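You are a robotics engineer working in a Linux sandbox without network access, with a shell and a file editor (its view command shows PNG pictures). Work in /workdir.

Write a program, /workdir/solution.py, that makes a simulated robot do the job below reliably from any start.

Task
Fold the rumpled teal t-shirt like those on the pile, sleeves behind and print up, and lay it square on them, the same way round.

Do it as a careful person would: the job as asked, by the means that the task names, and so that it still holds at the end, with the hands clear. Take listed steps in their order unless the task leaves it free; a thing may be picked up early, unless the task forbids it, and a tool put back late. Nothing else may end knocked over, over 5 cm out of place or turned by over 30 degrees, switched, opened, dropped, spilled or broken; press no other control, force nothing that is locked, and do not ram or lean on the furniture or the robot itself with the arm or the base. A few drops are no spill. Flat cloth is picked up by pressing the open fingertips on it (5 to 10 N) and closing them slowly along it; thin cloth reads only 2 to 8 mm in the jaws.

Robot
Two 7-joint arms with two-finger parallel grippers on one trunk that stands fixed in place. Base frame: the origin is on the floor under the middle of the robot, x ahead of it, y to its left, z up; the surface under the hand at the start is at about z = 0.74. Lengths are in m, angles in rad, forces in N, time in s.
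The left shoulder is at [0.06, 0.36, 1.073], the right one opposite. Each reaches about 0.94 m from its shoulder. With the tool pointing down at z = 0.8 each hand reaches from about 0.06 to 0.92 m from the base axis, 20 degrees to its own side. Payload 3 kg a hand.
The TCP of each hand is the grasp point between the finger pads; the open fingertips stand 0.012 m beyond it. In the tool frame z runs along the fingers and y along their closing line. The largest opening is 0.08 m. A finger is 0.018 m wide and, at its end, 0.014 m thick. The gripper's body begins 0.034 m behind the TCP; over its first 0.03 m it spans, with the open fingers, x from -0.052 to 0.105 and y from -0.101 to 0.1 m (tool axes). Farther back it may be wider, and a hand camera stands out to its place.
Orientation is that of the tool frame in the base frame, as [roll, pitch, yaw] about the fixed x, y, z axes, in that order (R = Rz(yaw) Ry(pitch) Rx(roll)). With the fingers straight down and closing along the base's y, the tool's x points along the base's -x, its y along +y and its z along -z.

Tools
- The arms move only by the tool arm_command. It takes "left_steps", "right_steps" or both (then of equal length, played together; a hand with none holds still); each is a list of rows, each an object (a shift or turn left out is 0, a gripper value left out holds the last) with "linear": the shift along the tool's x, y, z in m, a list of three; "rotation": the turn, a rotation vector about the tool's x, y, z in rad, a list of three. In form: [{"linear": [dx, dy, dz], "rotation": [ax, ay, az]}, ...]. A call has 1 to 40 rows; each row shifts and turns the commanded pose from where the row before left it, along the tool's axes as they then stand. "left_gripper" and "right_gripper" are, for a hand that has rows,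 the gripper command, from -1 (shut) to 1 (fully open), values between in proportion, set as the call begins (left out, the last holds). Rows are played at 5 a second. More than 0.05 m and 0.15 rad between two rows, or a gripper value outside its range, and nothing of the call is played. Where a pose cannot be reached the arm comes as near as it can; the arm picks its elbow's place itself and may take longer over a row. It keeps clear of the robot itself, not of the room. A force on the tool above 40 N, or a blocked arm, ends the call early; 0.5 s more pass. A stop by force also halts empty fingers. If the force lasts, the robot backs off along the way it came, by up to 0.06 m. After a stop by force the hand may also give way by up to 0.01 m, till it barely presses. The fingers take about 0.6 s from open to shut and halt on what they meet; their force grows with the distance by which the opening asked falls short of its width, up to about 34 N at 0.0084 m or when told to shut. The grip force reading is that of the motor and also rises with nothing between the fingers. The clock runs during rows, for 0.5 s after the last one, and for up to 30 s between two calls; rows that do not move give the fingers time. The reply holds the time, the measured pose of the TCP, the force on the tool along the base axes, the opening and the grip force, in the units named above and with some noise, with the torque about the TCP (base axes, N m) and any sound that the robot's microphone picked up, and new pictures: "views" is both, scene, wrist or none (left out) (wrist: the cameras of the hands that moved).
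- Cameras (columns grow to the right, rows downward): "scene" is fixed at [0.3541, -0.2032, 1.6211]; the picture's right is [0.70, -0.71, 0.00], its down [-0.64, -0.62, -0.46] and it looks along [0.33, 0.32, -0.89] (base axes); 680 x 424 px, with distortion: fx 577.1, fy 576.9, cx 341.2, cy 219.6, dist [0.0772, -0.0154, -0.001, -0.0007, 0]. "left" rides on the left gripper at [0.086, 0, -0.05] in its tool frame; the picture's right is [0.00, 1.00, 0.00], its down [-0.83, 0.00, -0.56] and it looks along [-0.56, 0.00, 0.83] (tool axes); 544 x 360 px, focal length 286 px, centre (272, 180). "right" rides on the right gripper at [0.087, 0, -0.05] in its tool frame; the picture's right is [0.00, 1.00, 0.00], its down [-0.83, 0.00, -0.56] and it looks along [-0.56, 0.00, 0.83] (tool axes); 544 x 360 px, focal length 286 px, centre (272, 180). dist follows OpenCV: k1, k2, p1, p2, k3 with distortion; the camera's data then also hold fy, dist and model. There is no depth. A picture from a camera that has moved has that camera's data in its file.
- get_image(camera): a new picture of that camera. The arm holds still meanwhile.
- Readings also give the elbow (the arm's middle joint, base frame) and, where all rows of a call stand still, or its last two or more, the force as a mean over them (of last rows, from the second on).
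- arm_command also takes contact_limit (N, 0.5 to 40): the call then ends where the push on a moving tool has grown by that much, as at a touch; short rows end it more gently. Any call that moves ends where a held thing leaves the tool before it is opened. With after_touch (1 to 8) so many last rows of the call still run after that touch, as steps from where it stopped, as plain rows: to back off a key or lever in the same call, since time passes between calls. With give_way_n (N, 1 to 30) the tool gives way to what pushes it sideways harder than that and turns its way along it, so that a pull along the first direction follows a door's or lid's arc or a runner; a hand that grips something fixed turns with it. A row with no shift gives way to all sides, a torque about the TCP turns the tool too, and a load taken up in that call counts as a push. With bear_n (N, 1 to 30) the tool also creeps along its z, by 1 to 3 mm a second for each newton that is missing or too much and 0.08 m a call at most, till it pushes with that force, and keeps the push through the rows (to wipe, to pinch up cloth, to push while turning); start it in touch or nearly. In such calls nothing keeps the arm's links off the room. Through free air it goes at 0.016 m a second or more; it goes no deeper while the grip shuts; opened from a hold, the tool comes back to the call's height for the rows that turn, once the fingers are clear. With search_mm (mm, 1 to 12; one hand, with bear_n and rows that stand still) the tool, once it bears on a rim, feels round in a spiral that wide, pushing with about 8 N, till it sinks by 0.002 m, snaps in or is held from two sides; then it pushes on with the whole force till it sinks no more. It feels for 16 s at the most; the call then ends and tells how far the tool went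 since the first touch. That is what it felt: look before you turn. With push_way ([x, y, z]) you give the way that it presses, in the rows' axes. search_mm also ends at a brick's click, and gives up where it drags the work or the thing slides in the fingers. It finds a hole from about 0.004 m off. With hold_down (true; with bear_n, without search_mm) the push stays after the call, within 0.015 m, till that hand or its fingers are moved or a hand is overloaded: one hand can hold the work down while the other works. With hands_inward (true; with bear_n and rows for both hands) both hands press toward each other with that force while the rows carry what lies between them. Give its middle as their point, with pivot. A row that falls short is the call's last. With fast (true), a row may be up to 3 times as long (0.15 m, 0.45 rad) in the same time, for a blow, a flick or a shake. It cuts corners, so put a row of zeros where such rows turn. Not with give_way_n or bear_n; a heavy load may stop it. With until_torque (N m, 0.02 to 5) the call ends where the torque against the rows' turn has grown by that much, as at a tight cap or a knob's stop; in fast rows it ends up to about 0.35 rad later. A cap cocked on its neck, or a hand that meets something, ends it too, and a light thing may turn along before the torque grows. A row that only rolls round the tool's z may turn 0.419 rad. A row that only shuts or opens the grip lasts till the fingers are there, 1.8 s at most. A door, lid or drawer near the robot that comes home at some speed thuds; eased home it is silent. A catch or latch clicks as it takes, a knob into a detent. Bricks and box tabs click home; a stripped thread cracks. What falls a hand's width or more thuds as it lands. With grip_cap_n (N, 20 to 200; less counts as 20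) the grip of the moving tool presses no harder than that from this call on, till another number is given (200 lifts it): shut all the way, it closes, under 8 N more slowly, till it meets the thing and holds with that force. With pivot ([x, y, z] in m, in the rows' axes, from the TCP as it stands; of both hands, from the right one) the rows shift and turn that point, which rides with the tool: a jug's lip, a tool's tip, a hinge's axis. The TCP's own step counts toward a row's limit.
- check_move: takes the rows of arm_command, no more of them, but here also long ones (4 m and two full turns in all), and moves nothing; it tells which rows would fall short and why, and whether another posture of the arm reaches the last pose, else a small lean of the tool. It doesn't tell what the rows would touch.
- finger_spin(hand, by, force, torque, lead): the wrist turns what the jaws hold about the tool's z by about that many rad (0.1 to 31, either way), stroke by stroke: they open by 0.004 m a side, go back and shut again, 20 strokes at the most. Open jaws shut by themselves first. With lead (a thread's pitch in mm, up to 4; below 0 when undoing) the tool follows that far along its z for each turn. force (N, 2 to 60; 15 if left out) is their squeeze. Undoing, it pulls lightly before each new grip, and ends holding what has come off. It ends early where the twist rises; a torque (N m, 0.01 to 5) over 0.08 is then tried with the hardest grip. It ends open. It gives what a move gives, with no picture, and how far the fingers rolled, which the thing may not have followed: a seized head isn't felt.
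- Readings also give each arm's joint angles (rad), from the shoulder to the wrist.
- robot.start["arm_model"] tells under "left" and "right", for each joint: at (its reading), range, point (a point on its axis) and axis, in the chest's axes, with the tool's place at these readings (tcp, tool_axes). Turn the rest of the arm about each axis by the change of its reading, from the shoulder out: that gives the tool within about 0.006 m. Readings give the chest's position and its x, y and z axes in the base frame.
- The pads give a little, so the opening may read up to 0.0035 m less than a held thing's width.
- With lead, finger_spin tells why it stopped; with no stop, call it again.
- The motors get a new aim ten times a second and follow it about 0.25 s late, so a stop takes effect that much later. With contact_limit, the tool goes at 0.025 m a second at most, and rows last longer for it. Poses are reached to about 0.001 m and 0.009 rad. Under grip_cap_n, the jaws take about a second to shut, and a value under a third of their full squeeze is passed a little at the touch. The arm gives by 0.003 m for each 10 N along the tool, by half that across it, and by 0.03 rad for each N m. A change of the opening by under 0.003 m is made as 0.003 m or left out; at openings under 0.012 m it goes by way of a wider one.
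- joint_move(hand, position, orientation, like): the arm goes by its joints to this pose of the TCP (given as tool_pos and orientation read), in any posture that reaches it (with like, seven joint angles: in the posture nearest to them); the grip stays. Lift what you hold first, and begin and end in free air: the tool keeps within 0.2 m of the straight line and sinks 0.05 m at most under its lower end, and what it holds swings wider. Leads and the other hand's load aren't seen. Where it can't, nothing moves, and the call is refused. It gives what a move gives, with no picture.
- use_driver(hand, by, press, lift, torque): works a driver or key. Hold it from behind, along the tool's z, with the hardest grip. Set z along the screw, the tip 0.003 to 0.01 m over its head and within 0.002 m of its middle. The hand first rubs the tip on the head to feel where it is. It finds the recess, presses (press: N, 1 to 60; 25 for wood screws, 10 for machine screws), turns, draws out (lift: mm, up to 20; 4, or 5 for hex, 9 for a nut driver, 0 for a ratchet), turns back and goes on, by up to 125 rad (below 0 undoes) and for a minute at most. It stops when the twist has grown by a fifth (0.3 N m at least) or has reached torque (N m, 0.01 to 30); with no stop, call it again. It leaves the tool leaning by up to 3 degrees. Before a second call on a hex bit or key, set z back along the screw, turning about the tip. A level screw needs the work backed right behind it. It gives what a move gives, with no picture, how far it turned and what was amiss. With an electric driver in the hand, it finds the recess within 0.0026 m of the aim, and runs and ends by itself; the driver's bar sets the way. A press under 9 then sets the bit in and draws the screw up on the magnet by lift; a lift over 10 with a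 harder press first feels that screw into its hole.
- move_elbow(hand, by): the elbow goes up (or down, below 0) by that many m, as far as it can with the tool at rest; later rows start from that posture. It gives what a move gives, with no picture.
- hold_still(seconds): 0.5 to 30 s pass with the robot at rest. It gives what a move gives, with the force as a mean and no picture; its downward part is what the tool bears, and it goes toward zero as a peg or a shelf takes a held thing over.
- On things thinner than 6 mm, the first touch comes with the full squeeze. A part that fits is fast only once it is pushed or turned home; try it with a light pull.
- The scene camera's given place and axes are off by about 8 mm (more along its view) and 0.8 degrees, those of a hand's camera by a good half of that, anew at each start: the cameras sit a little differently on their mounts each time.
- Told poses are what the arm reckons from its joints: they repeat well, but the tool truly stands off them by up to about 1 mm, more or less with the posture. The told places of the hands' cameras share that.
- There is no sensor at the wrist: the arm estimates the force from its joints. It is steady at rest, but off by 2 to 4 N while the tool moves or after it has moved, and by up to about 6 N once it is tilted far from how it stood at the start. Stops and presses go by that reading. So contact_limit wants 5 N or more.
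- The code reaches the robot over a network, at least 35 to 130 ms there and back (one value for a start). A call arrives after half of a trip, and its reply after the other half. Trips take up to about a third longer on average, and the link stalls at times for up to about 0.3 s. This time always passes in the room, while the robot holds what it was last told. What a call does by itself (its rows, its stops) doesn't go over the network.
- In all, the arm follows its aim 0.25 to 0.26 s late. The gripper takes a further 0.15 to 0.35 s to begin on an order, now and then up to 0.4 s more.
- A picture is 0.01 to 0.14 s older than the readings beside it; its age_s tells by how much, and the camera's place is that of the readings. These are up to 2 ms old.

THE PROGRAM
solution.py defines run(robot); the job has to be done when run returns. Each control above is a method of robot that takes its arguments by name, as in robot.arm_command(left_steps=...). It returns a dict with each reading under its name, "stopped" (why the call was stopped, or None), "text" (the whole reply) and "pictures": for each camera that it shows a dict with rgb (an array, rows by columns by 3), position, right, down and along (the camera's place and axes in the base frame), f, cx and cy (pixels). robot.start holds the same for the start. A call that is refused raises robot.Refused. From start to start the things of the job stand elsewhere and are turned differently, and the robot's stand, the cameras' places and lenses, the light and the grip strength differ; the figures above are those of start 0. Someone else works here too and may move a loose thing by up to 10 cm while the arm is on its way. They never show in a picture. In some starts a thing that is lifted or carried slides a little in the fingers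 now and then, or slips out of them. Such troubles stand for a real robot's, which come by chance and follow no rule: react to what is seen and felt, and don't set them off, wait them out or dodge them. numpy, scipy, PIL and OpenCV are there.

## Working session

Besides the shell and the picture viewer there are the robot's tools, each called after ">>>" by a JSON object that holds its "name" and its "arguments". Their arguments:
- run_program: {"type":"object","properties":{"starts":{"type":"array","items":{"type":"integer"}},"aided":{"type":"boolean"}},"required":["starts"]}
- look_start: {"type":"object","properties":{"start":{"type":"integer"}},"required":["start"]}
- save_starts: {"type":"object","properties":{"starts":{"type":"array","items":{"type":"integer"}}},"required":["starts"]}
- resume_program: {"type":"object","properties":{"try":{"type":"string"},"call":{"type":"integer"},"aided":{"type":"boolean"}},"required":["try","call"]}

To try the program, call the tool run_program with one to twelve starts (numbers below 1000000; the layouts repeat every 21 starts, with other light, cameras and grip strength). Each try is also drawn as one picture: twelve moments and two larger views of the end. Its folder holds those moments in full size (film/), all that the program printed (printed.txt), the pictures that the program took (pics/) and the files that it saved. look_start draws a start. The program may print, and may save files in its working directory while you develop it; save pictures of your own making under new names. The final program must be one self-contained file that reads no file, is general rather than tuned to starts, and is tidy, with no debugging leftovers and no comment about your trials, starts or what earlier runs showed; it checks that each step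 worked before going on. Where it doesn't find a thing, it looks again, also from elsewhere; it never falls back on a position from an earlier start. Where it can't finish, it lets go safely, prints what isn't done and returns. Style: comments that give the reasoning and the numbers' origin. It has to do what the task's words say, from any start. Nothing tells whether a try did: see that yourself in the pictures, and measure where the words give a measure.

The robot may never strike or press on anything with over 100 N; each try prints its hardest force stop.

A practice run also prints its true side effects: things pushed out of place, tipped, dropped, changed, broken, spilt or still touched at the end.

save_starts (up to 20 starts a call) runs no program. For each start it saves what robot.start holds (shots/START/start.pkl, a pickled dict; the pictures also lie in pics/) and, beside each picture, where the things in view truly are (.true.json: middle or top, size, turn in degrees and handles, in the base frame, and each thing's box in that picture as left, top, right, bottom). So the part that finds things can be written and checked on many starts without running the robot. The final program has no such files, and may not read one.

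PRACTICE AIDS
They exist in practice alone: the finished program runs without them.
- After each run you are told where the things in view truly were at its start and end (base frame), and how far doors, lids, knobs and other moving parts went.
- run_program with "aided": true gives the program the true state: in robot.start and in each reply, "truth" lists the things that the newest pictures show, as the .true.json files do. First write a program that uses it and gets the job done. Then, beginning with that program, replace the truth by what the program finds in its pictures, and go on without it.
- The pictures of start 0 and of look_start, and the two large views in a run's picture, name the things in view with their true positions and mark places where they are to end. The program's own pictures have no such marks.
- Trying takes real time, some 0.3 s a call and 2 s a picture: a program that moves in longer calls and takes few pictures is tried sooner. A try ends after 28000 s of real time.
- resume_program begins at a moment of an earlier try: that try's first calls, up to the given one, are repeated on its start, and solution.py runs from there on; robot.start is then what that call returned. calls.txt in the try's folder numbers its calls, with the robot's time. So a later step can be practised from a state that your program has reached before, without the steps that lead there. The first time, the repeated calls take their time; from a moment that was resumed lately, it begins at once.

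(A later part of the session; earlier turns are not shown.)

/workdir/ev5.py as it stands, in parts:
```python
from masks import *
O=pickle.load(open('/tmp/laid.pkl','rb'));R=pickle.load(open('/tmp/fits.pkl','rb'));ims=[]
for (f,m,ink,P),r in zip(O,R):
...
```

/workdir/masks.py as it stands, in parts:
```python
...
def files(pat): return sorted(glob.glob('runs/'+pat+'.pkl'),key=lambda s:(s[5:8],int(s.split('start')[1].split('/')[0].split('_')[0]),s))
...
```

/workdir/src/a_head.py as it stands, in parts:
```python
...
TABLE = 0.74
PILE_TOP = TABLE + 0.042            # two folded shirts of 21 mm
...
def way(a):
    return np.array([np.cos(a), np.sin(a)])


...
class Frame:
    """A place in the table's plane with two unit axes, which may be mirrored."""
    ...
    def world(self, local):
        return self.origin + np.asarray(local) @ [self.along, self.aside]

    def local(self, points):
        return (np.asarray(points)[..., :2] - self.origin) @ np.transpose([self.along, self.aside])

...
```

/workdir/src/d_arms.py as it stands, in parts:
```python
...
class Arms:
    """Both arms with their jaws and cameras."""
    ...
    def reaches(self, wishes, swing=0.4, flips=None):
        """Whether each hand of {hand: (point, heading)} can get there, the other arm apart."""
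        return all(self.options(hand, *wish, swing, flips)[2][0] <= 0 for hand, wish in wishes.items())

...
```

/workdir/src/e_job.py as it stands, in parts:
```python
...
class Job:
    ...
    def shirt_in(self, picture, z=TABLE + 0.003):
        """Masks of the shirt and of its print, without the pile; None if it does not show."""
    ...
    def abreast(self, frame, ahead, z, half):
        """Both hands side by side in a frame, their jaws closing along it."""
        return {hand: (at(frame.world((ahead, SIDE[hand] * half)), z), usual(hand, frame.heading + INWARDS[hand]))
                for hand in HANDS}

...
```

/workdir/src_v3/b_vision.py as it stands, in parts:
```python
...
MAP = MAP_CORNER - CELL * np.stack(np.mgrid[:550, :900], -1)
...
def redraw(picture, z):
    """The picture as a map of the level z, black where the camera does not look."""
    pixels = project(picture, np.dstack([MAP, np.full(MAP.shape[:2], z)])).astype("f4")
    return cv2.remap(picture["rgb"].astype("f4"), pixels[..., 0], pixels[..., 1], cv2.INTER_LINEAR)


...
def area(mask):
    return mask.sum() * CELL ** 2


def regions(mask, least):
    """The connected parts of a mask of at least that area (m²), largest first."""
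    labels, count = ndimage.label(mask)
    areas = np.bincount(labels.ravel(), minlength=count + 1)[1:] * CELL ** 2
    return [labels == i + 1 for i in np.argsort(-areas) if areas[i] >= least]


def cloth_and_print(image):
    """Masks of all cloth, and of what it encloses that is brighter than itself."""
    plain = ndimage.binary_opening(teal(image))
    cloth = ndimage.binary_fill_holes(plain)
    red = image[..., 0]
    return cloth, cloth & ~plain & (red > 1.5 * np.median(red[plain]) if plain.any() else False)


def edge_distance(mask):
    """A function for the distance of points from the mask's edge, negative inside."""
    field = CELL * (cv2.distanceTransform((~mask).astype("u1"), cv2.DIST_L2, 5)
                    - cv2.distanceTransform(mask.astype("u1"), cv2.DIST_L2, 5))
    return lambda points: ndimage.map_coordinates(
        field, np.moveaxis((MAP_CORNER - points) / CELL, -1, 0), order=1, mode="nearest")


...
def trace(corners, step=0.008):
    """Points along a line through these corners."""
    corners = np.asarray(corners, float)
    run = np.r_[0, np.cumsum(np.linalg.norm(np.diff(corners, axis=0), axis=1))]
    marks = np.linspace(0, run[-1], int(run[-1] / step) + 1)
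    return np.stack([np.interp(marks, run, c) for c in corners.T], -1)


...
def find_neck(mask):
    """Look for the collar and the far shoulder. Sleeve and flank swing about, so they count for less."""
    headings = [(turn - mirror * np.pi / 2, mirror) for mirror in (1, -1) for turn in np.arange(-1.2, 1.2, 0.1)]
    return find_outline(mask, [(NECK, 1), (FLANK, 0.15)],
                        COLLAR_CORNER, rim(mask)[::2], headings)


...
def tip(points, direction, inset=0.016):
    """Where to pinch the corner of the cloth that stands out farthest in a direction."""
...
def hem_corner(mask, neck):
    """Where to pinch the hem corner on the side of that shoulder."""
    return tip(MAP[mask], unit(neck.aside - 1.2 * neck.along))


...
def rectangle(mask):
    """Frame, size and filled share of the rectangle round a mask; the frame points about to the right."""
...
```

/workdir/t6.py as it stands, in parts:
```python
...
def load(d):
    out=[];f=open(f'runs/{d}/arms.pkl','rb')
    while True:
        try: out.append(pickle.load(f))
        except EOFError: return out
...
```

```bash
cd /workdir; for s in 22 23 25 27 28 29 37; do echo "== $s $(grep '^edge' runs/021_start$s/log.txt)"; grep -h "^push\|^pile" runs/021_start$s/log.txt; done; python3 - <<'EOF'
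import pickle
f=open('runs/021_start21/arms.pkl','rb')
while True:
    n,who,L=pickle.load(f)
    if n in(66,100): print(n,L['text'][:600],'\n')
    if n>100: break
EOF
```

```text
== 22 edge 0.382 [0.43 0.14] [ 0.558 -0.347] 0.1699
== 23 edge 0.43 [0.465 0.14 ] [ 0.659 -0.358] -0.1414
push right [0.   0.16] False [-1.5, -0.5, -0.1]
pile True [0.004 0.002] -0.1006
push right [-0.004 -0.16 ] False [-1.9, 2.7, 3.8]
pile True [-0.02  -0.007] -0.172
== 25 edge 0.284 [0.43 0.14] [0.557 0.027] 0.2453
push right [ 0.    -0.271] False [0.8, -1.0, 0.6]
pile True [0.032 0.005] 0.2422
push right [-0.034  0.268] False [0.9, -1.3, 0.7]
pile True [-0.041  0.015] 0.2798
push right [ 0.041 -0.015] False [0.3, -0.1, 0.2]
pile True [-0.034 -0.002] 0.2142
== 27 edge 0.282 [0.43 0.14] [ 0.512 -0.423] -0.3015
push right [0.   0.08] False [-0.1, -0.4, -1.3]
pile True [0.007 0.001] -0.2568
push right [-0.008 -0.078] False [-0.8, 1.9, -1.2]
pile True [-0.02   0.007] -0.2329
== 28 edge 0.382 [0.43 0.14] [ 0.632 -0.339] -0.5337
push right [0.   0.18] False [0.0, 0.9, -2.0]
pile True [ 0.028 -0.014] -0.5036
push right [-0.03  -0.165] False [-1.0, -2.6, -0.7]
pile True [-0.061  0.016] -0.6593
push right [ 0.061 -0.016] False [-1.9, 0.1, 2.3]
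pile True [-0.041  0.039] -0.6193
== 29 edge 0.334 [0.43 0.14] [ 0.584 -0.18 ] 0.342
push right [ 0.    -0.067] False [-1.1, -1.3, -0.7]
pile True [ 0.01  -0.002] 0.333
== 37 edge 0.482 [0.517 0.109] [ 0.709 -0.412] -0.0132
push right [0.   0.26] False [0.5, -1.8, -1.3]
pile True [-0.004  0.   ] 0.025
66 time_s: 145.4
left_tool_pos: [0.4916, 0.3943, 0.7559]
left_orientation: [3.142, 0.004, 1.751]
left_wrist_force: [-0.3, -1.3, 11.6]
left_wrist_torque: [0.1, 0.12, -0.09]
left_width: 0.0048
left_finger_force: 8.8
left_joint angles: [-0.099, 0.415, 0.014, 2.567, -0.016, 0.159, -1.463]
left_elbow: [0.2619, 0.3787, 1.329]
right_tool_pos: [0.6599, 0.0971, 0.7563]
right_orientation: [3.138, 0.0, -2.632]
right_wrist_force: [-0.2, 0.9, 5.6]
right_wrist_torque: [0.02, -0.13, -0.04]
right_width: 0.002
right_finger_force: 43.6
right_joint angles: [0.522, 1.103, 0.19, 1.169, -0.215, 0.888, 0.236]
right_elb 

100 time_s: 213.2
left_tool_pos: [0.6518, 0.3596, 0.7554]
left_orientation: [-3.142, -0.003, 1.363]
left_wrist_force: [0.3, 0.0, 5.6]
left_wrist_torque: [0.14, 0.05, -0.03]
left_width: 0.0024
left_finger_force: 44.4
left_joint angles: [-0.138, 0.674, 0.127, 2.014, -0.187, 0.464, -1.649]
left_elbow: [0.32, 0.386, 1.2691]
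right_tool_pos: [0.7321, 0.0179, 0.7555]
right_orientation: [3.138, -0.002, -2.911]
right_wrist_force: [0.8, 0.5, 4.2]
right_wrist_torque: [-0.09, -0.02, 0.13]
right_width: 0.0031
right_finger_force: 44.2
right_joint angles: [0.497, 1.173, 0.024, 1.019, -0.023, 0.949, 0.29]
right_e 
```

```bash
cd /workdir; cat t9.py | head -40; cat > t12.py <<'EOF'
from masks import *
LAY={0:(.669,-.326,-8,.43),1:(.561,-.347,10,.39),2:(.662,-.359,-8,.43),3:(.531,-.257,-5,.33),4:(.561,-.245,14,.2),5:(.678,-.285,-8,.48),6:(.516,-.425,-18,.29),7:(.634,-.34,-30,.39),8:(.589,-.25,20,.33),9:(.677,-.333,5,.39),10:(.618,-.418,0,.39),11:(.624,-.315,-25,.39),12:(.552,-.331,0,.33),13:(.466,-.256,28,.16),14:(.618,-.25,-22,.39),15:(.673,-.25,-20,.43),16:(.71,-.412,-2,.48),17:(.595,-.428,16,.33),18:(.598,-.38,6,.43),19:(.591,-.25,11,.39)}
j=Job.__new__(Job);j.arms=A=Arms.__new__(Arms)
for k,(x,y,h,e) in LAY.items():
    A.edge=e;home=Frame((x,y),np.radians(h));out=[]
    for mode in (0,1):
        for s in np.arange(0,0.45,0.01):
            pile=Frame(home.origin+s*(home.aside if mode else np.array([0,1])),home.heading);A.pile=pile
            if A.reaches(j.abreast(pile,0.15,PILE_TOP+0.24,0.075),0) and A.reaches(j.abreast(pile,-0.1,PILE_TOP+0.02,0.075),0,[0]): break
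        out.append((round(s,2),pile.origin.round(2).tolist()))
    print(k,(x,y,h),out)
EOF
OMP_NUM_THREADS=1 python3 t12.py
```

```text
from t8 import *
R=(dict(heap='6/026',shaken='6/052',turned='6/074',tucked='6/086',strip='6/095',packet='1/088'),dict(heap='0/030',shaken='3/056',turned='16/102',tucked='2/171',strip='2/180',packet='1/088'),dict(heap='2/030',shaken='0/227',tucked='16/114',strip='16/123',packet='1/088'))
for st in map(int,sys.argv[1:]):
    job=make(st);r=job.arms.robot;jm=r.joint_move;n=[0]
    def j(**k): n[0]+=1;return jm(**k)
    r.joint_move=j
    for c in R:
        for stage,f in c.items():
            o=do(job,stage,f)
            if o['gap']<0.03 or o['lim']<0.12 or o['err']>0.003 or o['e']: print(st,stage,f,fmt(o),flush=True)
    print(st,'joint moves',n[0],'t',r.L['time_s'])
0 (0.669, -0.326, -8) [(np.float64(0.13), [0.67, -0.2]), (np.float64(0.16), [0.69, -0.17])]
1 (0.561, -0.347, 10) [(np.float64(0.0), [0.56, -0.35]), (np.float64(0.0), [0.56, -0.35])]
2 (0.662, -0.359, -8) [(np.float64(0.15), [0.66, -0.21]), (np.float64(0.19), [0.69, -0.17])]
3 (0.531, -0.257, -5) [(np.float64(0.0), [0.53, -0.26]), (np.float64(0.0), [0.53, -0.26])]
4 (0.561, -0.245, 14) [(np.float64(0.0), [0.56, -0.24]), (np.float64(0.0), [0.56, -0.24])]
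5 (0.678, -0.285, -8) [(np.float64(0.1), [0.68, -0.18]), (np.float64(0.13), [0.7, -0.16])]
6 (0.516, -0.425, -18) [(np.float64(0.08), [0.52, -0.34]), (np.float64(0.13), [0.56, -0.3])]
7 (0.634, -0.34, -30) [(np.float64(0.17), [0.63, -0.17]), (np.float64(0.44), [0.85, 0.04])]
8 (0.589, -0.25, 20) [(np.float64(0.0), [0.59, -0.25]), (np.float64(0.0), [0.59, -0.25])]
9 (0.677, -0.333, 5) [(np.float64(0.09), [0.68, -0.24]), (np.float64(0.08), [0.67, -0.25])]
10 (0.618, -0.418, 0) [(np.float64(0.12), [0.62, -0.3]), (np.float64(0.12), [0.62, -0.3])]
11 (0.624, -0.315, -25) [(np.float64(0.11), [0.62, -0.2]), (np.float64(0.44), [0.81, 0.08])]
12 (0.552, -0.331, 0) [(np.float64(0.0), [0.55, -0.33]), (np.float64(0.0), [0.55, -0.33])]
13 (0.466, -0.256, 28) [(np.float64(0.0), [0.47, -0.26]), (np.float64(0.0), [0.47, -0.26])]
14 (0.618, -0.25, -22) [(np.float64(0.03), [0.62, -0.22]), (np.float64(0.07), [0.64, -0.19])]
15 (0.673, -0.25, -20) [(np.float64(0.1), [0.67, -0.15]), (np.float64(0.44), [0.82, 0.16])]
16 (0.71, -0.412, -2) [(np.float64(0.25), [0.71, -0.16]), (np.float64(0.27), [0.72, -0.14])]
17 (0.595, -0.428, 16) [(np.float64(0.05), [0.6, -0.38]), (np.float64(0.04), [0.58, -0.39])]
18 (0.598, -0.38, 6) [(np.float64(0.03), [0.6, -0.35]), (np.float64(0.03), [0.59, -0.35])]
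19 (0.591, -0.25, 11) [(np.float64(0.0), [0.59, -0.25]), (np.float64(0.0), [0.59, -0.25])]
```

```bash
cd /workdir; cat > t13.py <<'EOF'
from masks import *
import pickle
rows=[];ims=[]
for f in files('0[12][17]_*/*shaken_l')+files('0[12][17]_*/*t[u]*ed_l'):
    try: D,mask,ink=load(f)
    except Exception as e: continue
    t=[t for t in D['truth'] or [] if t['name']=='teal t-shirt']
    if not t: continue
    P=np.array(t[0]['own_corners']+[t[0]['neck']])[:,:2]
    neck,mis=find_neck(mask)
    rows.append((f,mask,P,neck.mirror,mis))
pickle.dump([(f,np.packbits(m),P,a,b) for f,m,P,a,b in rows],open('laid.pkl','wb'));print(len(rows))
EOF
time python3 t13.py
cat > t14.py <<'EOF'
from masks import *
R=[(f,np.unpackbits(m)[:550*900].reshape(550,900)>0,P,a,b) for f,m,P,a,b in pickle.load(open('laid.pkl','rb'))]
N='h h s s n'.split()
def dent(mask,p,r=0.13):
    near=mask&(np.linalg.norm(MAP-p,axis=-1)<r)
    pts=MAP[near];hull=cv2.convexHull(pts.astype('f4'))[:,0]
    return edge_distance(mask)(trace(np.r_[hull,hull[:1]])).max()
for f,mask,P,mir,mis in R:
    if 'shaken' not in f or mis<0.0045 and mir<0: continue
    pts=MAP[mask];o=[]
    for a in (0.8,-0.8):
        p=tip(pts,way(a),0);e=np.linalg.norm(P-p,axis=1)
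        o+=['%s%3d x%.2f d%2d'%(N[e.argmin()],1000*e.min(),p[0]-pts[:,0].min(),1000*dent(mask,p))]
    print(f[5:8],f.split('start')[1][:6].ljust(6),'%2d %.4f'%(mir,mis),*o,sep=' | ')
EOF
python3 t14.py
```

```text
201
017 | 0/056_ | -1 0.0066 | h  8 x0.30 d 3 | h  4 x0.36 d 2
017 | 0/125_ |  1 0.0044 | n 64 x0.20 d14 | h 58 x0.16 d 3
017 | 0/173_ |  1 0.0050 | h 61 x0.19 d31 | n 66 x0.21 d20
017 | 0/191_ |  1 0.0081 | s  7 x0.24 d30 | h  4 x0.25 d 2
017 | 0/209_ | -1 0.0059 | h 17 x0.29 d 2 | h  2 x0.31 d 4
017 | 1/151_ |  1 0.0080 | s  2 x0.24 d13 | h  4 x0.21 d 2
017 | 1/170_ |  1 0.0021 | s  9 x0.33 d14 | n 53 x0.22 d13
017 | 1/188_ |  1 0.0064 | s  4 x0.14 d 9 | h 11 x0.06 d14
017 | 2/056_ |  1 0.0049 | s  7 x0.13 d13 | h 76 x0.19 d 1
017 | 2/074_ |  1 0.0050 | s 19 x0.34 d18 | n 78 x0.24 d 3
017 | 2/130_ | -1 0.0072 | h 41 x0.16 d 5 | s  1 x0.08 d 9
017 | 3/056_ |  1 0.0064 | s  7 x0.22 d12 | h  2 x0.32 d 2
017 | 4/069_ |  1 0.0066 | s  6 x0.16 d12 | h 15 x0.22 d 4
017 | 4/087_ |  1 0.0067 | s  5 x0.22 d16 | h  6 x0.28 d 2
017 | 4/106_ |  1 0.0028 | s  9 x0.31 d13 | n 46 x0.21 d 9
017 | 4/124_ | -1 0.0066 | s 24 x0.10 d 6 | s  9 x0.23 d21
017 | 4/142_ |  1 0.0070 | h  5 x0.33 d 4 | h 10 x0.30 d 2
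017 | 5/086_ | -1 0.0065 | s 31 x0.15 d20 | h 45 x0.23 d 1
017 | 5/104_ |  1 0.0057 | s 38 x0.22 d23 | h 62 x0.25 d 3
017 | 7/097_ |  1 0.0065 | s 12 x0.14 d10 | h 11 x0.26 d 2
017 | 7/115_ |  1 0.0066 | s  4 x0.21 d26 | h 29 x0.29 d 2
017 | 7/133_ | -1 0.0086 | s  5 x0.19 d10 | s  4 x0.07 d18
017 | 7/211_ | -1 0.0063 | h  3 x0.22 d 7 | s  4 x0.14 d12
017 | 7/229_ |  1 0.0023 | s  8 x0.34 d13 | n 56 x0.22 d11
017 | 8/068_ | -1 0.0054 | s  7 x0.29 d14 | h 32 x0.29 d 2
017 | 8/098_ |  1 0.0055 | n 92 x0.21 d21 | h 43 x0.26 d16
017 | 8/116_ |  1 0.0071 | s  4 x0.22 d22 | h 73 x0.31 d 5
017 | 8/134_ |  1 0.0062 | s  4 x0.18 d16 | h 54 x0.27 d 1
017 | 8/152_ | -1 0.0049 | h  5 x0.39 d 4 | h  6 x0.35 d 2
017 | 8/170_ |  1 0.0062 | s  2 x0.23 d28 | h 62 x0.24 d27
017 | 8/188_ | -1 0.0050 | n 52 x0.20 d19 | s  9 x0.26 d14
017 | 13/054 |  1 0.0067 | s  8 x0.22 d13 | h  7 x0.25 d 3
017 | 13/072 |  1 0.0065 | s  6 x0.22 d11 | h 15 x0.27 d 1
017 | 13/090 |  1 0.0057 | s 14 x0.18 d20 | h 56 x0.29 d 2
017 | 13/187 |  1 0.0054 | h121 x0.28 d 3 | s  5 x0.19 d15
017 | 13/205 |  1 0.0086 | n  4 x0.26 d 5 | s 36 x0.23 d 2
017 | 13/224 |  1 0.0061 | h 56 x0.29 d 4 | n 93 x0.11 d 9
017 | 16/054 |  1 0.0031 | s 13 x0.29 d13 | n 47 x0.18 d 7
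017 | 16/072 |  1 0.0058 | h  5 x0.34 d 4 | h 48 x0.26 d 2
017 | 16/156 | -1 0.0052 | s  7 x0.14 d11 | s 89 x0.27 d16
017 | 16/174 |  1 0.0056 | s  3 x0.16 d20 | s 77 x0.27 d10
017 | 16/192 |  1 0.0073 | s 17 x0.37 d15 | h 34 x0.30 d32
017 | 17/054 |  1 0.0065 | s  6 x0.14 d18 | h 15 x0.24 d 5
017 | 17/172 |  1 0.0039 | s  9 x0.24 d11 | s  8 x0.11 d27
017 | 17/190 |  1 0.0078 | s  8 x0.12 d15 | h  8 x0.04 d18
017 | 17/208 |  1 0.0061 | s  7 x0.17 d14 | h  5 x0.25 d 5
021 | 21/063 |  1 0.0064 | s  7 x0.16 d12 | h 15 x0.24 d 4
021 | 21/142 |  1 0.0058 | n 66 x0.04 d13 | h 41 x0.09 d14
021 | 21/164 | -1 0.0050 | s 61 x0.19 d 7 | h 67 x0.30 d 2
021 | 21/185 | -1 0.0068 | n122 x0.25 d 7 | h 79 x0.28 d25
021 | 21/209 |  1 0.0074 | h 11 x0.28 d 6 | h 10 x0.30 d 2
021 | 22/062 |  1 0.0025 | s 11 x0.31 d15 | n 52 x0.19 d 9
021 | 22/093 |  1 0.0066 | h 47 x0.30 d 1 | h 13 x0.30 d 3
021 | 22/218 |  1 0.0057 | s  4 x0.16 d25 | n102 x0.15 d17
021 | 22/239 | -1 0.0066 | s 14 x0.32 d17 | s 32 x0.30 d11
021 | 23/061 |  1 0.0068 | s  9 x0.13 d13 | h  1 x0.23 d 3
021 | 23/121 | -1 0.0067 | h 11 x0.24 d 8 | s  8 x0.14 d20
021 | 24/063 |  1 0.0065 | s  1 x0.21 d11 | h 27 x0.27 d 2
021 | 24/145 | -1 0.0047 | s120 x0.18 d15 | s  7 x0.22 d27
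021 | 24/178 |  1 0.0051 | h 22 x0.26 d 2 | n 70 x0.12 d10
021 | 24/277 |  1 0.0064 | s  1 x0.15 d21 | h 10 x0.26 d 1
021 | 25/074 | -1 0.0065 | s  4 x0.16 d24 | h  9 x0.19 d26
021 | 25/098 | -1 0.0055 | s 68 x0.25 d 7 | h 41 x0.32 d 4
021 | 25/119 | -1 0.0061 | s 56 x0.23 d23 | h 13 x0.18 d 1
021 | 25/143 | -1 0.0049 | s 71 x0.18 d 6 | h111 x0.32 d 2
021 | 25/164 | -1 0.0063 | s 41 x0.16 d24 | h 94 x0.25 d 2
021 | 25/186 |  1 0.0055 | n 25 x0.22 d 8 | s 14 x0.33 d13
021 | 25/207 |  1 0.0018 | s  9 x0.30 d13 | n 52 x0.22 d 8
021 | 25/230 |  1 0.0063 | s  8 x0.18 d12 | h 31 x0.28 d 2
021 | 26/113 |  1 0.0051 | n 14 x0.19 d 4 | s 15 x0.30 d20
021 | 26/136 |  1 0.0019 | s 14 x0.30 d15 | n 49 x0.23 d10
021 | 26/155 |  1 0.0051 | s 10 x0.11 d16 | h 22 x0.26 d 4
021 | 26/212 |  1 0.0069 | s  5 x0.18 d26 | h 34 x0.23 d 3
021 | 26/222 |  1 0.0068 | s  5 x0.18 d26 | h 74 x0.20 d 3
021 | 26/253 | -1 0.0056 | s 59 x0.19 d 7 | h114 x0.31 d 2
021 | 26/272 | -1 0.0053 | n 83 x0.19 d18 | h117 x0.25 d33
021 | 28/066 |  1 0.0054 | s  5 x0.18 d13 | h  5 x0.26 d 7
021 | 28/163 |  1 0.0071 | s  6 x0.21 d31 | h119 x0.30 d 2
021 | 28/183 | -1 0.0049 | n 34 x0.21 d 4 | h 69 x0.20 d16
021 | 28/205 | -1 0.0064 | h  5 x0.30 d 4 | h  4 x0.34 d 2
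021 | 29/200 | -1 0.0062 | h 86 x0.16 d 7 | s  7 x0.13 d12
021 | 29/224 |  1 0.0023 | s  8 x0.31 d14 | n 51 x0.19 d13
021 | 29/245 | -1 0.0106 | h115 x0.30 d 3 | h 17 x0.26 d 3
021 | 30/064 | -1 0.0093 | s 17 x0.06 d20 | s 11 x0.09 d11
021 | 30/085 |  1 0.0066 | s  6 x0.17 d17 | h  6 x0.23 d 3
021 | 30/147 |  1 0.0067 | h  7 x0.34 d 2 | h  7 x0.32 d 2
021 | 30/157 |  1 0.0070 | h  8 x0.35 d 2 | h  7 x0.32 d 2
021 | 30/262 |  1 0.0044 | n  2 x0.06 d 7 | h122 x0.28 d 2
021 | 34/061 |  1 0.0074 | s  2 x0.23 d 9 | h  4 x0.24 d 9
021 | 34/147 | -1 0.0051 | s  4 x0.13 d 6 | h 39 x0.06 d17
021 | 34/177 | -1 0.0048 | s 65 x0.22 d12 | h 55 x0.26 d 4
021 | 34/197 | -1 0.0049 | s 63 x0.25 d17 | h 64 x0.29 d10
021 | 34/220 | -1 0.0055 | s  4 x0.29 d32 | h 57 x0.26 d 2
021 | 34/242 |  1 0.0079 | s  8 x0.15 d11 | h154 x0.21 d 1
021 | 37/086 |  1 0.0044 | s  9 x0.28 d14 | n 33 x0.24 d 5
021 | 37/107 |  1 0.0064 | s  5 x0.17 d20 | h101 x0.15 d 6
021 | 37/120 |  1 0.0063 | s  7 x0.16 d16 | h 61 x0.19 d 8
021 | 37/183 | -1 0.0065 | s 59 x0.20 d12 | h115 x0.21 d 2
021 | 37/206 |  1 0.0066 | h  1 x0.33 d 4 | h  4 x0.28 d 5
real	2m25.036s
user	2m21.309s
sys	0m5.068s
```

```bash
cd /workdir; cat > wid.py <<'EOF'
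from masks import *
np.set_printoptions(linewidth=200)
def prof(mask,fr,xs):
    a,b=fr.local(MAP[mask]).T
    return [np.array([g(b[np.abs(a-x)<0.008]) if (np.abs(a-x)<0.008).any() else 0 for x in xs])*1000 for g in (np.max,np.min)],(a.min(),a.max())
for f in files(sys.argv[1]+'_*/*strip_l'):
    D,mask,ink=load(f);fr,size,fill=rectangle(mask);(hi,lo),e=prof(mask,fr,[-0.17,-0.13,-0.07,0,0.07,0.14,0.2])
    nk=fr.local(np.array([t for t in D['truth'] if t['name']=='teal t-shirt'][0]['neck']))[1] if D['truth'] else 0
    print(f[9:-4],'collar..hem far',hi.astype(int),'near',lo.astype(int),'w',(hi-lo).astype(int),'neck %.0f'%(1000*nk))
for f in files(sys.argv[1]+'_*/*packet_l'):
    D=pickle.load(open(f,'rb'));j=Job.__new__(Job);j.arms=Arms.__new__(Arms);j.arms.pile=Frame(*D['pile']);mask,ink=j.shirt_in(D['pic'],TABLE+0.01)
    fr,size,fill=rectangle(mask);(hi,lo),e=prof(mask,fr,[-0.08,-0.05,0,0.05,0.085])
    print(f[9:-4],'collar..fold far',hi.astype(int),'near',lo.astype(int),'w',(hi-lo).astype(int),size.round(3))
for f in files(sys.argv[1]+'_*/*lies_neatly_r'):
    D=pickle.load(open(f,'rb'));pile=Frame(*D['pile']);cloth,ink=cloth_and_print(redraw(D['pic'],PILE_TOP+0.012))
    mask=min(regions(cloth,0.004),key=lambda m:np.linalg.norm(MAP[m].mean(0)-pile.origin));(hi,lo),e=prof(mask,pile,[0.075,0.05,0,-0.05,-0.085])
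    t=[t for t in D['truth'] or [] if t['name']=='teal t-shirt']
    print(f[9:-4],'collar..fold far',hi.astype(int),'near',lo.astype(int),'w',(hi-lo).astype(int),np.round(e,3),'ink',pile.local(MAP[ink&mask].mean(0)).round(3),round(area(ink&mask),4),*([t[0]['top_z'],(1000*pile.local(np.array(t[0]['corners']))).astype(int).tolist()] if t else []))
EOF
python3 wid.py 021
```

```text
start22/136_strip_l collar..hem far [90 85 83 85 88 90 87] near [-80 -85 -89 -87 -85 -83 -84] w [170 170 172 172 174 174 172] neck 32
start23/179_strip_l collar..hem far [92 83 82 83 83 94 91] near [-89 -92 -91 -92 -92 -87 -90] w [182 176 174 176 175 182 182] neck 15
start25/300_strip_l collar..hem far [95 93 91 86 88 86 80] near [-89 -95 -93 -91 -91 -83 -79] w [184 188 184 178 180 170 160] neck 23
start27/098_strip_l collar..hem far [83 80 79 81 83 84 88] near [-80 -81 -82 -83 -85 -87 -87] w [163 161 161 165 169 171 176] neck 11
start28/253_strip_l collar..hem far [70 72 76 82 88 87 85] near [-80 -84 -86 -88 -88 -88 -81] w [151 157 163 171 177 175 166] neck 9
start29/116_strip_l collar..hem far [88 90 88 89 88 90 85] near [-75 -84 -89 -90 -88 -89 -82] w [164 174 178 180 176 180 168] neck 20
start37/268_strip_l collar..hem far [83 87 87 85 87 86 82] near [-83 -85 -87 -85 -83 -83 -86] w [166 172 174 171 170 170 168] neck 13
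start22/152_packet_l collar..fold far [82 88 88 90 90] near [-79 -85 -87 -90 -90] w [162 174 176 180 180] [0.214 0.182]
start23/195_packet_l collar..fold far [90 95 98 94 95] near [-88 -88 -96 -98 -89] w [178 183 195 193 185] [0.212 0.2  ]
start25/316_packet_l collar..fold far [ 93 101  98 100 100] near [-73 -85 -99 -93 -85] w [166 186 198 194 186] [0.216 0.204]
start27/115_packet_l collar..fold far [88 90 89 87 89] near [-92 -90 -82 -80 -78] w [180 180 172 168 168] [0.21  0.186]
start28/269_packet_l collar..fold far [84 85 85 83 86] near [-79 -82 -82 -84 -84] w [164 167 168 168 170] [0.219 0.175]
start29/132_packet_l collar..fold far [87 88 91 91 92] near [-82 -83 -89 -92 -91] w [170 172 180 184 184] [0.221 0.188]
start37/284_packet_l collar..fold far [88 89 92 90 87] near [-88 -86 -93 -89 -84] w [176 176 185 179 172] [0.217 0.189]
start22/168_lies_neatly_r collar..fold far [96 96 95 90 90] near [-104 -106  -98  -94  -86] w [200 202 193 184 177] [-0.115  0.106] ink [-0.027 -0.019] 0.0039 0.824 [[-109, 84], [-108, -85], [74, -105], [79, 96]]
start23/216_lies_neatly_r collar..fold far [94 97 95 90 89] near [ -99 -103 -101  -98  -89] w [193 200 197 188 179] [-0.111  0.109] ink [-0.031 -0.018] 0.0042 0.818 [[-109, -79], [85, -99], [84, 99], [-100, 89]]
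start23/223_lies_neatly_r collar..fold far [102 103 104 100 100] near [-92 -96 -92 -88 -79] w [194 200 197 189 179] [-0.108  0.113] ink [-0.029 -0.009] 0.0043 0.818 [[-109, -70], [85, -93], [87, 107], [-97, 99]]
start25/332_lies_neatly_r collar..fold far [91 89 91 92 92] near [-100 -108 -110 -106 -101] w [192 197 202 198 193] [-0.119  0.094] ink [-0.048 -0.028] 0.0035 0.818 [[-113, 85], [-100, -93], [77, -103], [88, 92]]
start25/345_lies_neatly_r collar..fold far [86 86 85 88 86] near [-112 -115 -109 -104  -98] w [198 201 195 192 185] [-0.108  0.105] ink [-0.035 -0.03 ] 0.0034 0.817 [[-102, 83], [-87, -95], [99, -104], [101, 90]]
start27/138_lies_neatly_r collar..fold far [80 98 92 82 75] near [-86 -94 -88 -84 -83] w [167 193 180 167 158] [-0.116  0.104] ink [-0.032 -0.014] 0.0038 0.824 [[-95, -86], [82, -78], [93, 76], [-109, 73]]
start27/145_lies_neatly_r collar..fold far [86 85 90 84 85] near [ -94 -102  -92  -79  -77] w [180 188 182 163 163] [-0.108  0.115] ink [-0.028 -0.013] 0.0038 0.823 [[-99, -78], [77, -90], [106, 61], [-94, 82]]
start28/293_lies_neatly_r collar..fold far [90 92 85 83 84] near [-107 -110 -103  -95  -91] w [197 203 188 179 175] [-0.112  0.104] ink [-0.032 -0.004] 0.0033 0.818 [[-110, -86], [85, -103], [98, 71], [-97, 82]]
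start28/305_lies_neatly_r collar..fold far [107 111 100  92  86] near [-88 -88 -86 -84 -88] w [195 200 186 177 175] [-0.108  0.11 ] ink [-0.029  0.006] 0.0033 0.818 [[-96, -85], [100, -76], [89, 97], [-105, 84]]
start29/148_lies_neatly_r collar..fold far [100 107  98  91  91] near [ -98 -100  -95  -89  -88] w [199 207 193 180 179] [-0.116  0.106] ink [-0.039 -0.008] 0.0042 0.814 [[-108, 84], [-108, -90], [86, -95], [87, 107]]
start37/308_lies_neatly_r collar..fold far [100  99  88  85  82] near [-115 -114 -105  -94  -85] w [216 214 194 180 168] [-0.114  0.123] ink [-0.019 -0.004] 0.004 0.815 [[-100, 78], [-101, -81], [99, -115], [82, 106]]
```

```bash
cd /workdir; cat > t15.py <<'EOF'
from masks import *
R=[(f,np.unpackbits(m)[:550*900].reshape(550,900)>0,P,a,b) for f,m,P,a,b in pickle.load(open('laid.pkl','rb'))]
o=[]
for f,mask,P,mir,mis in R:
    if not f.startswith('runs/021') or mir>0 or mis>(0.0045 if 'shaken' in f else 0.0065): continue
    neck,_=find_neck(mask);c=hem_corner(mask,neck);top=neck.world((0.406,0.104))
    s=neck.local(tip(MAP[mask],way(0.8),0))
    o.append('%s %.4f c %s d %d hd %.2f e %2d nk %2d sl %s'%(f.split('start')[1][:10],mis,(1000*neck.local(c)).astype(int),1000*np.linalg.norm(top-c),neck.heading,1000*np.linalg.norm(P[:2]-c,axis=1).min(),1000*np.linalg.norm(neck.world((0.427,0))-P[4]),(1000*s).astype(int)))
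o.sort()
for i in range(0,len(o),2): print(*o[i:i+2],sep='  ||  ')
EOF
python3 t15.py
```

```text
21/078_tur 0.0021 c [ 39 155] d 370 hd 1.55 e 28 nk  9 sl [346 223]  ||  21/097_tur 0.0050 c [ 46 130] d 360 hd 1.72 e 18 nk  9 sl [341 184]
21/111_tuc 0.0040 c [ 65 189] d 351 hd 1.31 e 23 nk 18 sl [407 118]  ||  21/123_tur 0.0055 c [ 64 167] d 346 hd 1.68 e 50 nk  9 sl [347 175]
21/228_sha 0.0031 c [ 86 158] d 324 hd 0.65 e 28 nk  8 sl [432 -48]  ||  22/111_tur 0.0049 c [55 89] d 351 hd 1.27 e  8 nk  8 sl [402 125]
22/127_tuc 0.0027 c [ 33 144] d 374 hd 1.46 e  9 nk 11 sl [373 177]  ||  23/142_sha 0.0024 c [ 60 144] d 347 hd 0.73 e  2 nk  5 sl [436 -52]
23/154_tur 0.0049 c [ 39 105] d 366 hd 1.56 e 21 nk  7 sl [340 206]  ||  23/170_tuc 0.0029 c [ 31 145] d 376 hd 1.49 e 19 nk 10 sl [358 193]
24/078_tur 0.0042 c [ 28 130] d 378 hd 1.79 e 39 nk 99 sl [350 175]  ||  24/197_sha 0.0027 c [ 64 166] d 347 hd 0.64 e 17 nk  4 sl [436 -50]
24/211_tur 0.0028 c [ 27 120] d 379 hd 1.58 e  8 nk  4 sl [345 216]  ||  24/227_tuc 0.0030 c [ 53 184] d 361 hd 1.54 e 24 nk  5 sl [351 207]
24/242_tur 0.0038 c [ 55 143] d 352 hd 1.58 e 28 nk  7 sl [338 204]  ||  24/258_tuc 0.0041 c [ 50 172] d 362 hd 1.49 e 39 nk 12 sl [386 149]
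24/294_tur 0.0054 c [ 62 194] d 355 hd 1.51 e 47 nk 10 sl [399 128]  ||  24/309_tuc 0.0045 c [ 85 184] d 330 hd 1.60 e 86 nk 22 sl [394 130]
25/244_tur 0.0023 c [ 66 154] d 343 hd 1.30 e 20 nk  6 sl [372 201]  ||  25/260_tuc 0.0034 c [ 47 155] d 362 hd 1.52 e 14 nk  4 sl [371 183]
25/275_tur 0.0044 c [ 53 147] d 354 hd 1.64 e 30 nk 10 sl [343 189]  ||  25/289_tuc 0.0036 c [ 40 167] d 370 hd 1.46 e 33 nk 17 sl [376 166]
26/171_tur 0.0048 c [ 24 169] d 387 hd 1.68 e 18 nk 126 sl [333 251]  ||  27/059_sha 0.0016 c [ 34 142] d 373 hd 0.78 e 14 nk  4 sl [437 -43]
27/073_tur 0.0034 c [ 36 120] d 369 hd 1.64 e 16 nk  7 sl [342 208]  ||  27/088_tuc 0.0029 c [ 34 159] d 375 hd 1.61 e 16 nk  9 sl [338 221]
28/081_tur 0.0019 c [ 39 161] d 371 hd 1.60 e 20 nk  3 sl [343 236]  ||  28/094_tur 0.0025 c [ 49 188] d 366 hd 1.53 e 19 nk  5 sl [357 237]
28/111_tur 0.0034 c [ 40 146] d 368 hd 1.72 e 25 nk  5 sl [327 218]  ||  28/128_tuc 0.0045 c [ 56 190] d 360 hd 1.56 e 52 nk 16 sl [368 164]
28/227_sha 0.0023 c [ 41 142] d 366 hd 0.75 e 14 nk  2 sl [432 -43]  ||  28/242_tuc 0.0030 c [ 43 132] d 363 hd 1.59 e 19 nk  3 sl [350 222]
29/072_sha 0.0025 c [ 23 162] d 387 hd 0.72 e 13 nk  1 sl [439 -47]  ||  29/086_tur 0.0026 c [ 26 123] d 380 hd 1.74 e 14 nk  6 sl [329 237]
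29/104_tuc 0.0029 c [ 35 171] d 376 hd 1.43 e 14 nk  2 sl [356 214]  ||  29/266_sha 0.0037 c [ 76 152] d 332 hd 1.35 e 24 nk 11 sl [365 217]
29/282_tuc 0.0031 c [ 65 181] d 349 hd 1.54 e 17 nk  8 sl [349 239]  ||  29/300_tur 0.0033 c [ 48 175] d 364 hd 1.61 e 33 nk 12 sl [348 195]
29/316_tuc 0.0045 c [ 70 209] d 351 hd 1.42 e 51 nk 20 sl [398 134]  ||  30/182_sha 0.0036 c [ 94 162] d 316 hd 0.66 e 18 nk  4 sl [435 -64]
30/196_tur 0.0040 c [ 41 102] d 364 hd 1.62 e 10 nk  2 sl [366 205]  ||  30/210_tur 0.0042 c [ 74 142] d 333 hd 1.61 e 25 nk 10 sl [343 191]
30/226_tuc 0.0053 c [ 56 178] d 357 hd 1.34 e 43 nk 22 sl [414  95]  ||  34/077_tur 0.0027 c [ 34 173] d 377 hd 1.44 e 17 nk  4 sl [377 175]
34/096_tur 0.0040 c [ 87 176] d 326 hd 1.56 e 52 nk  8 sl [356 181]  ||  34/112_tuc 0.0038 c [ 84 213] d 339 hd 1.30 e 50 nk 17 sl [415 102]
34/128_tur 0.0045 c [ 88 168] d 324 hd 1.50 e 51 nk 11 sl [373 162]  ||  37/229_sha 0.0042 c [102 213] d 322 hd 0.48 e 26 nk  6 sl [430 -40]
37/242_tur 0.0034 c [ 36 108] d 369 hd 1.62 e 23 nk  5 sl [344 248]  ||  37/257_tuc 0.0026 c [ 28 141] d 379 hd 1.50 e 14 nk  3 sl [348 232]
```

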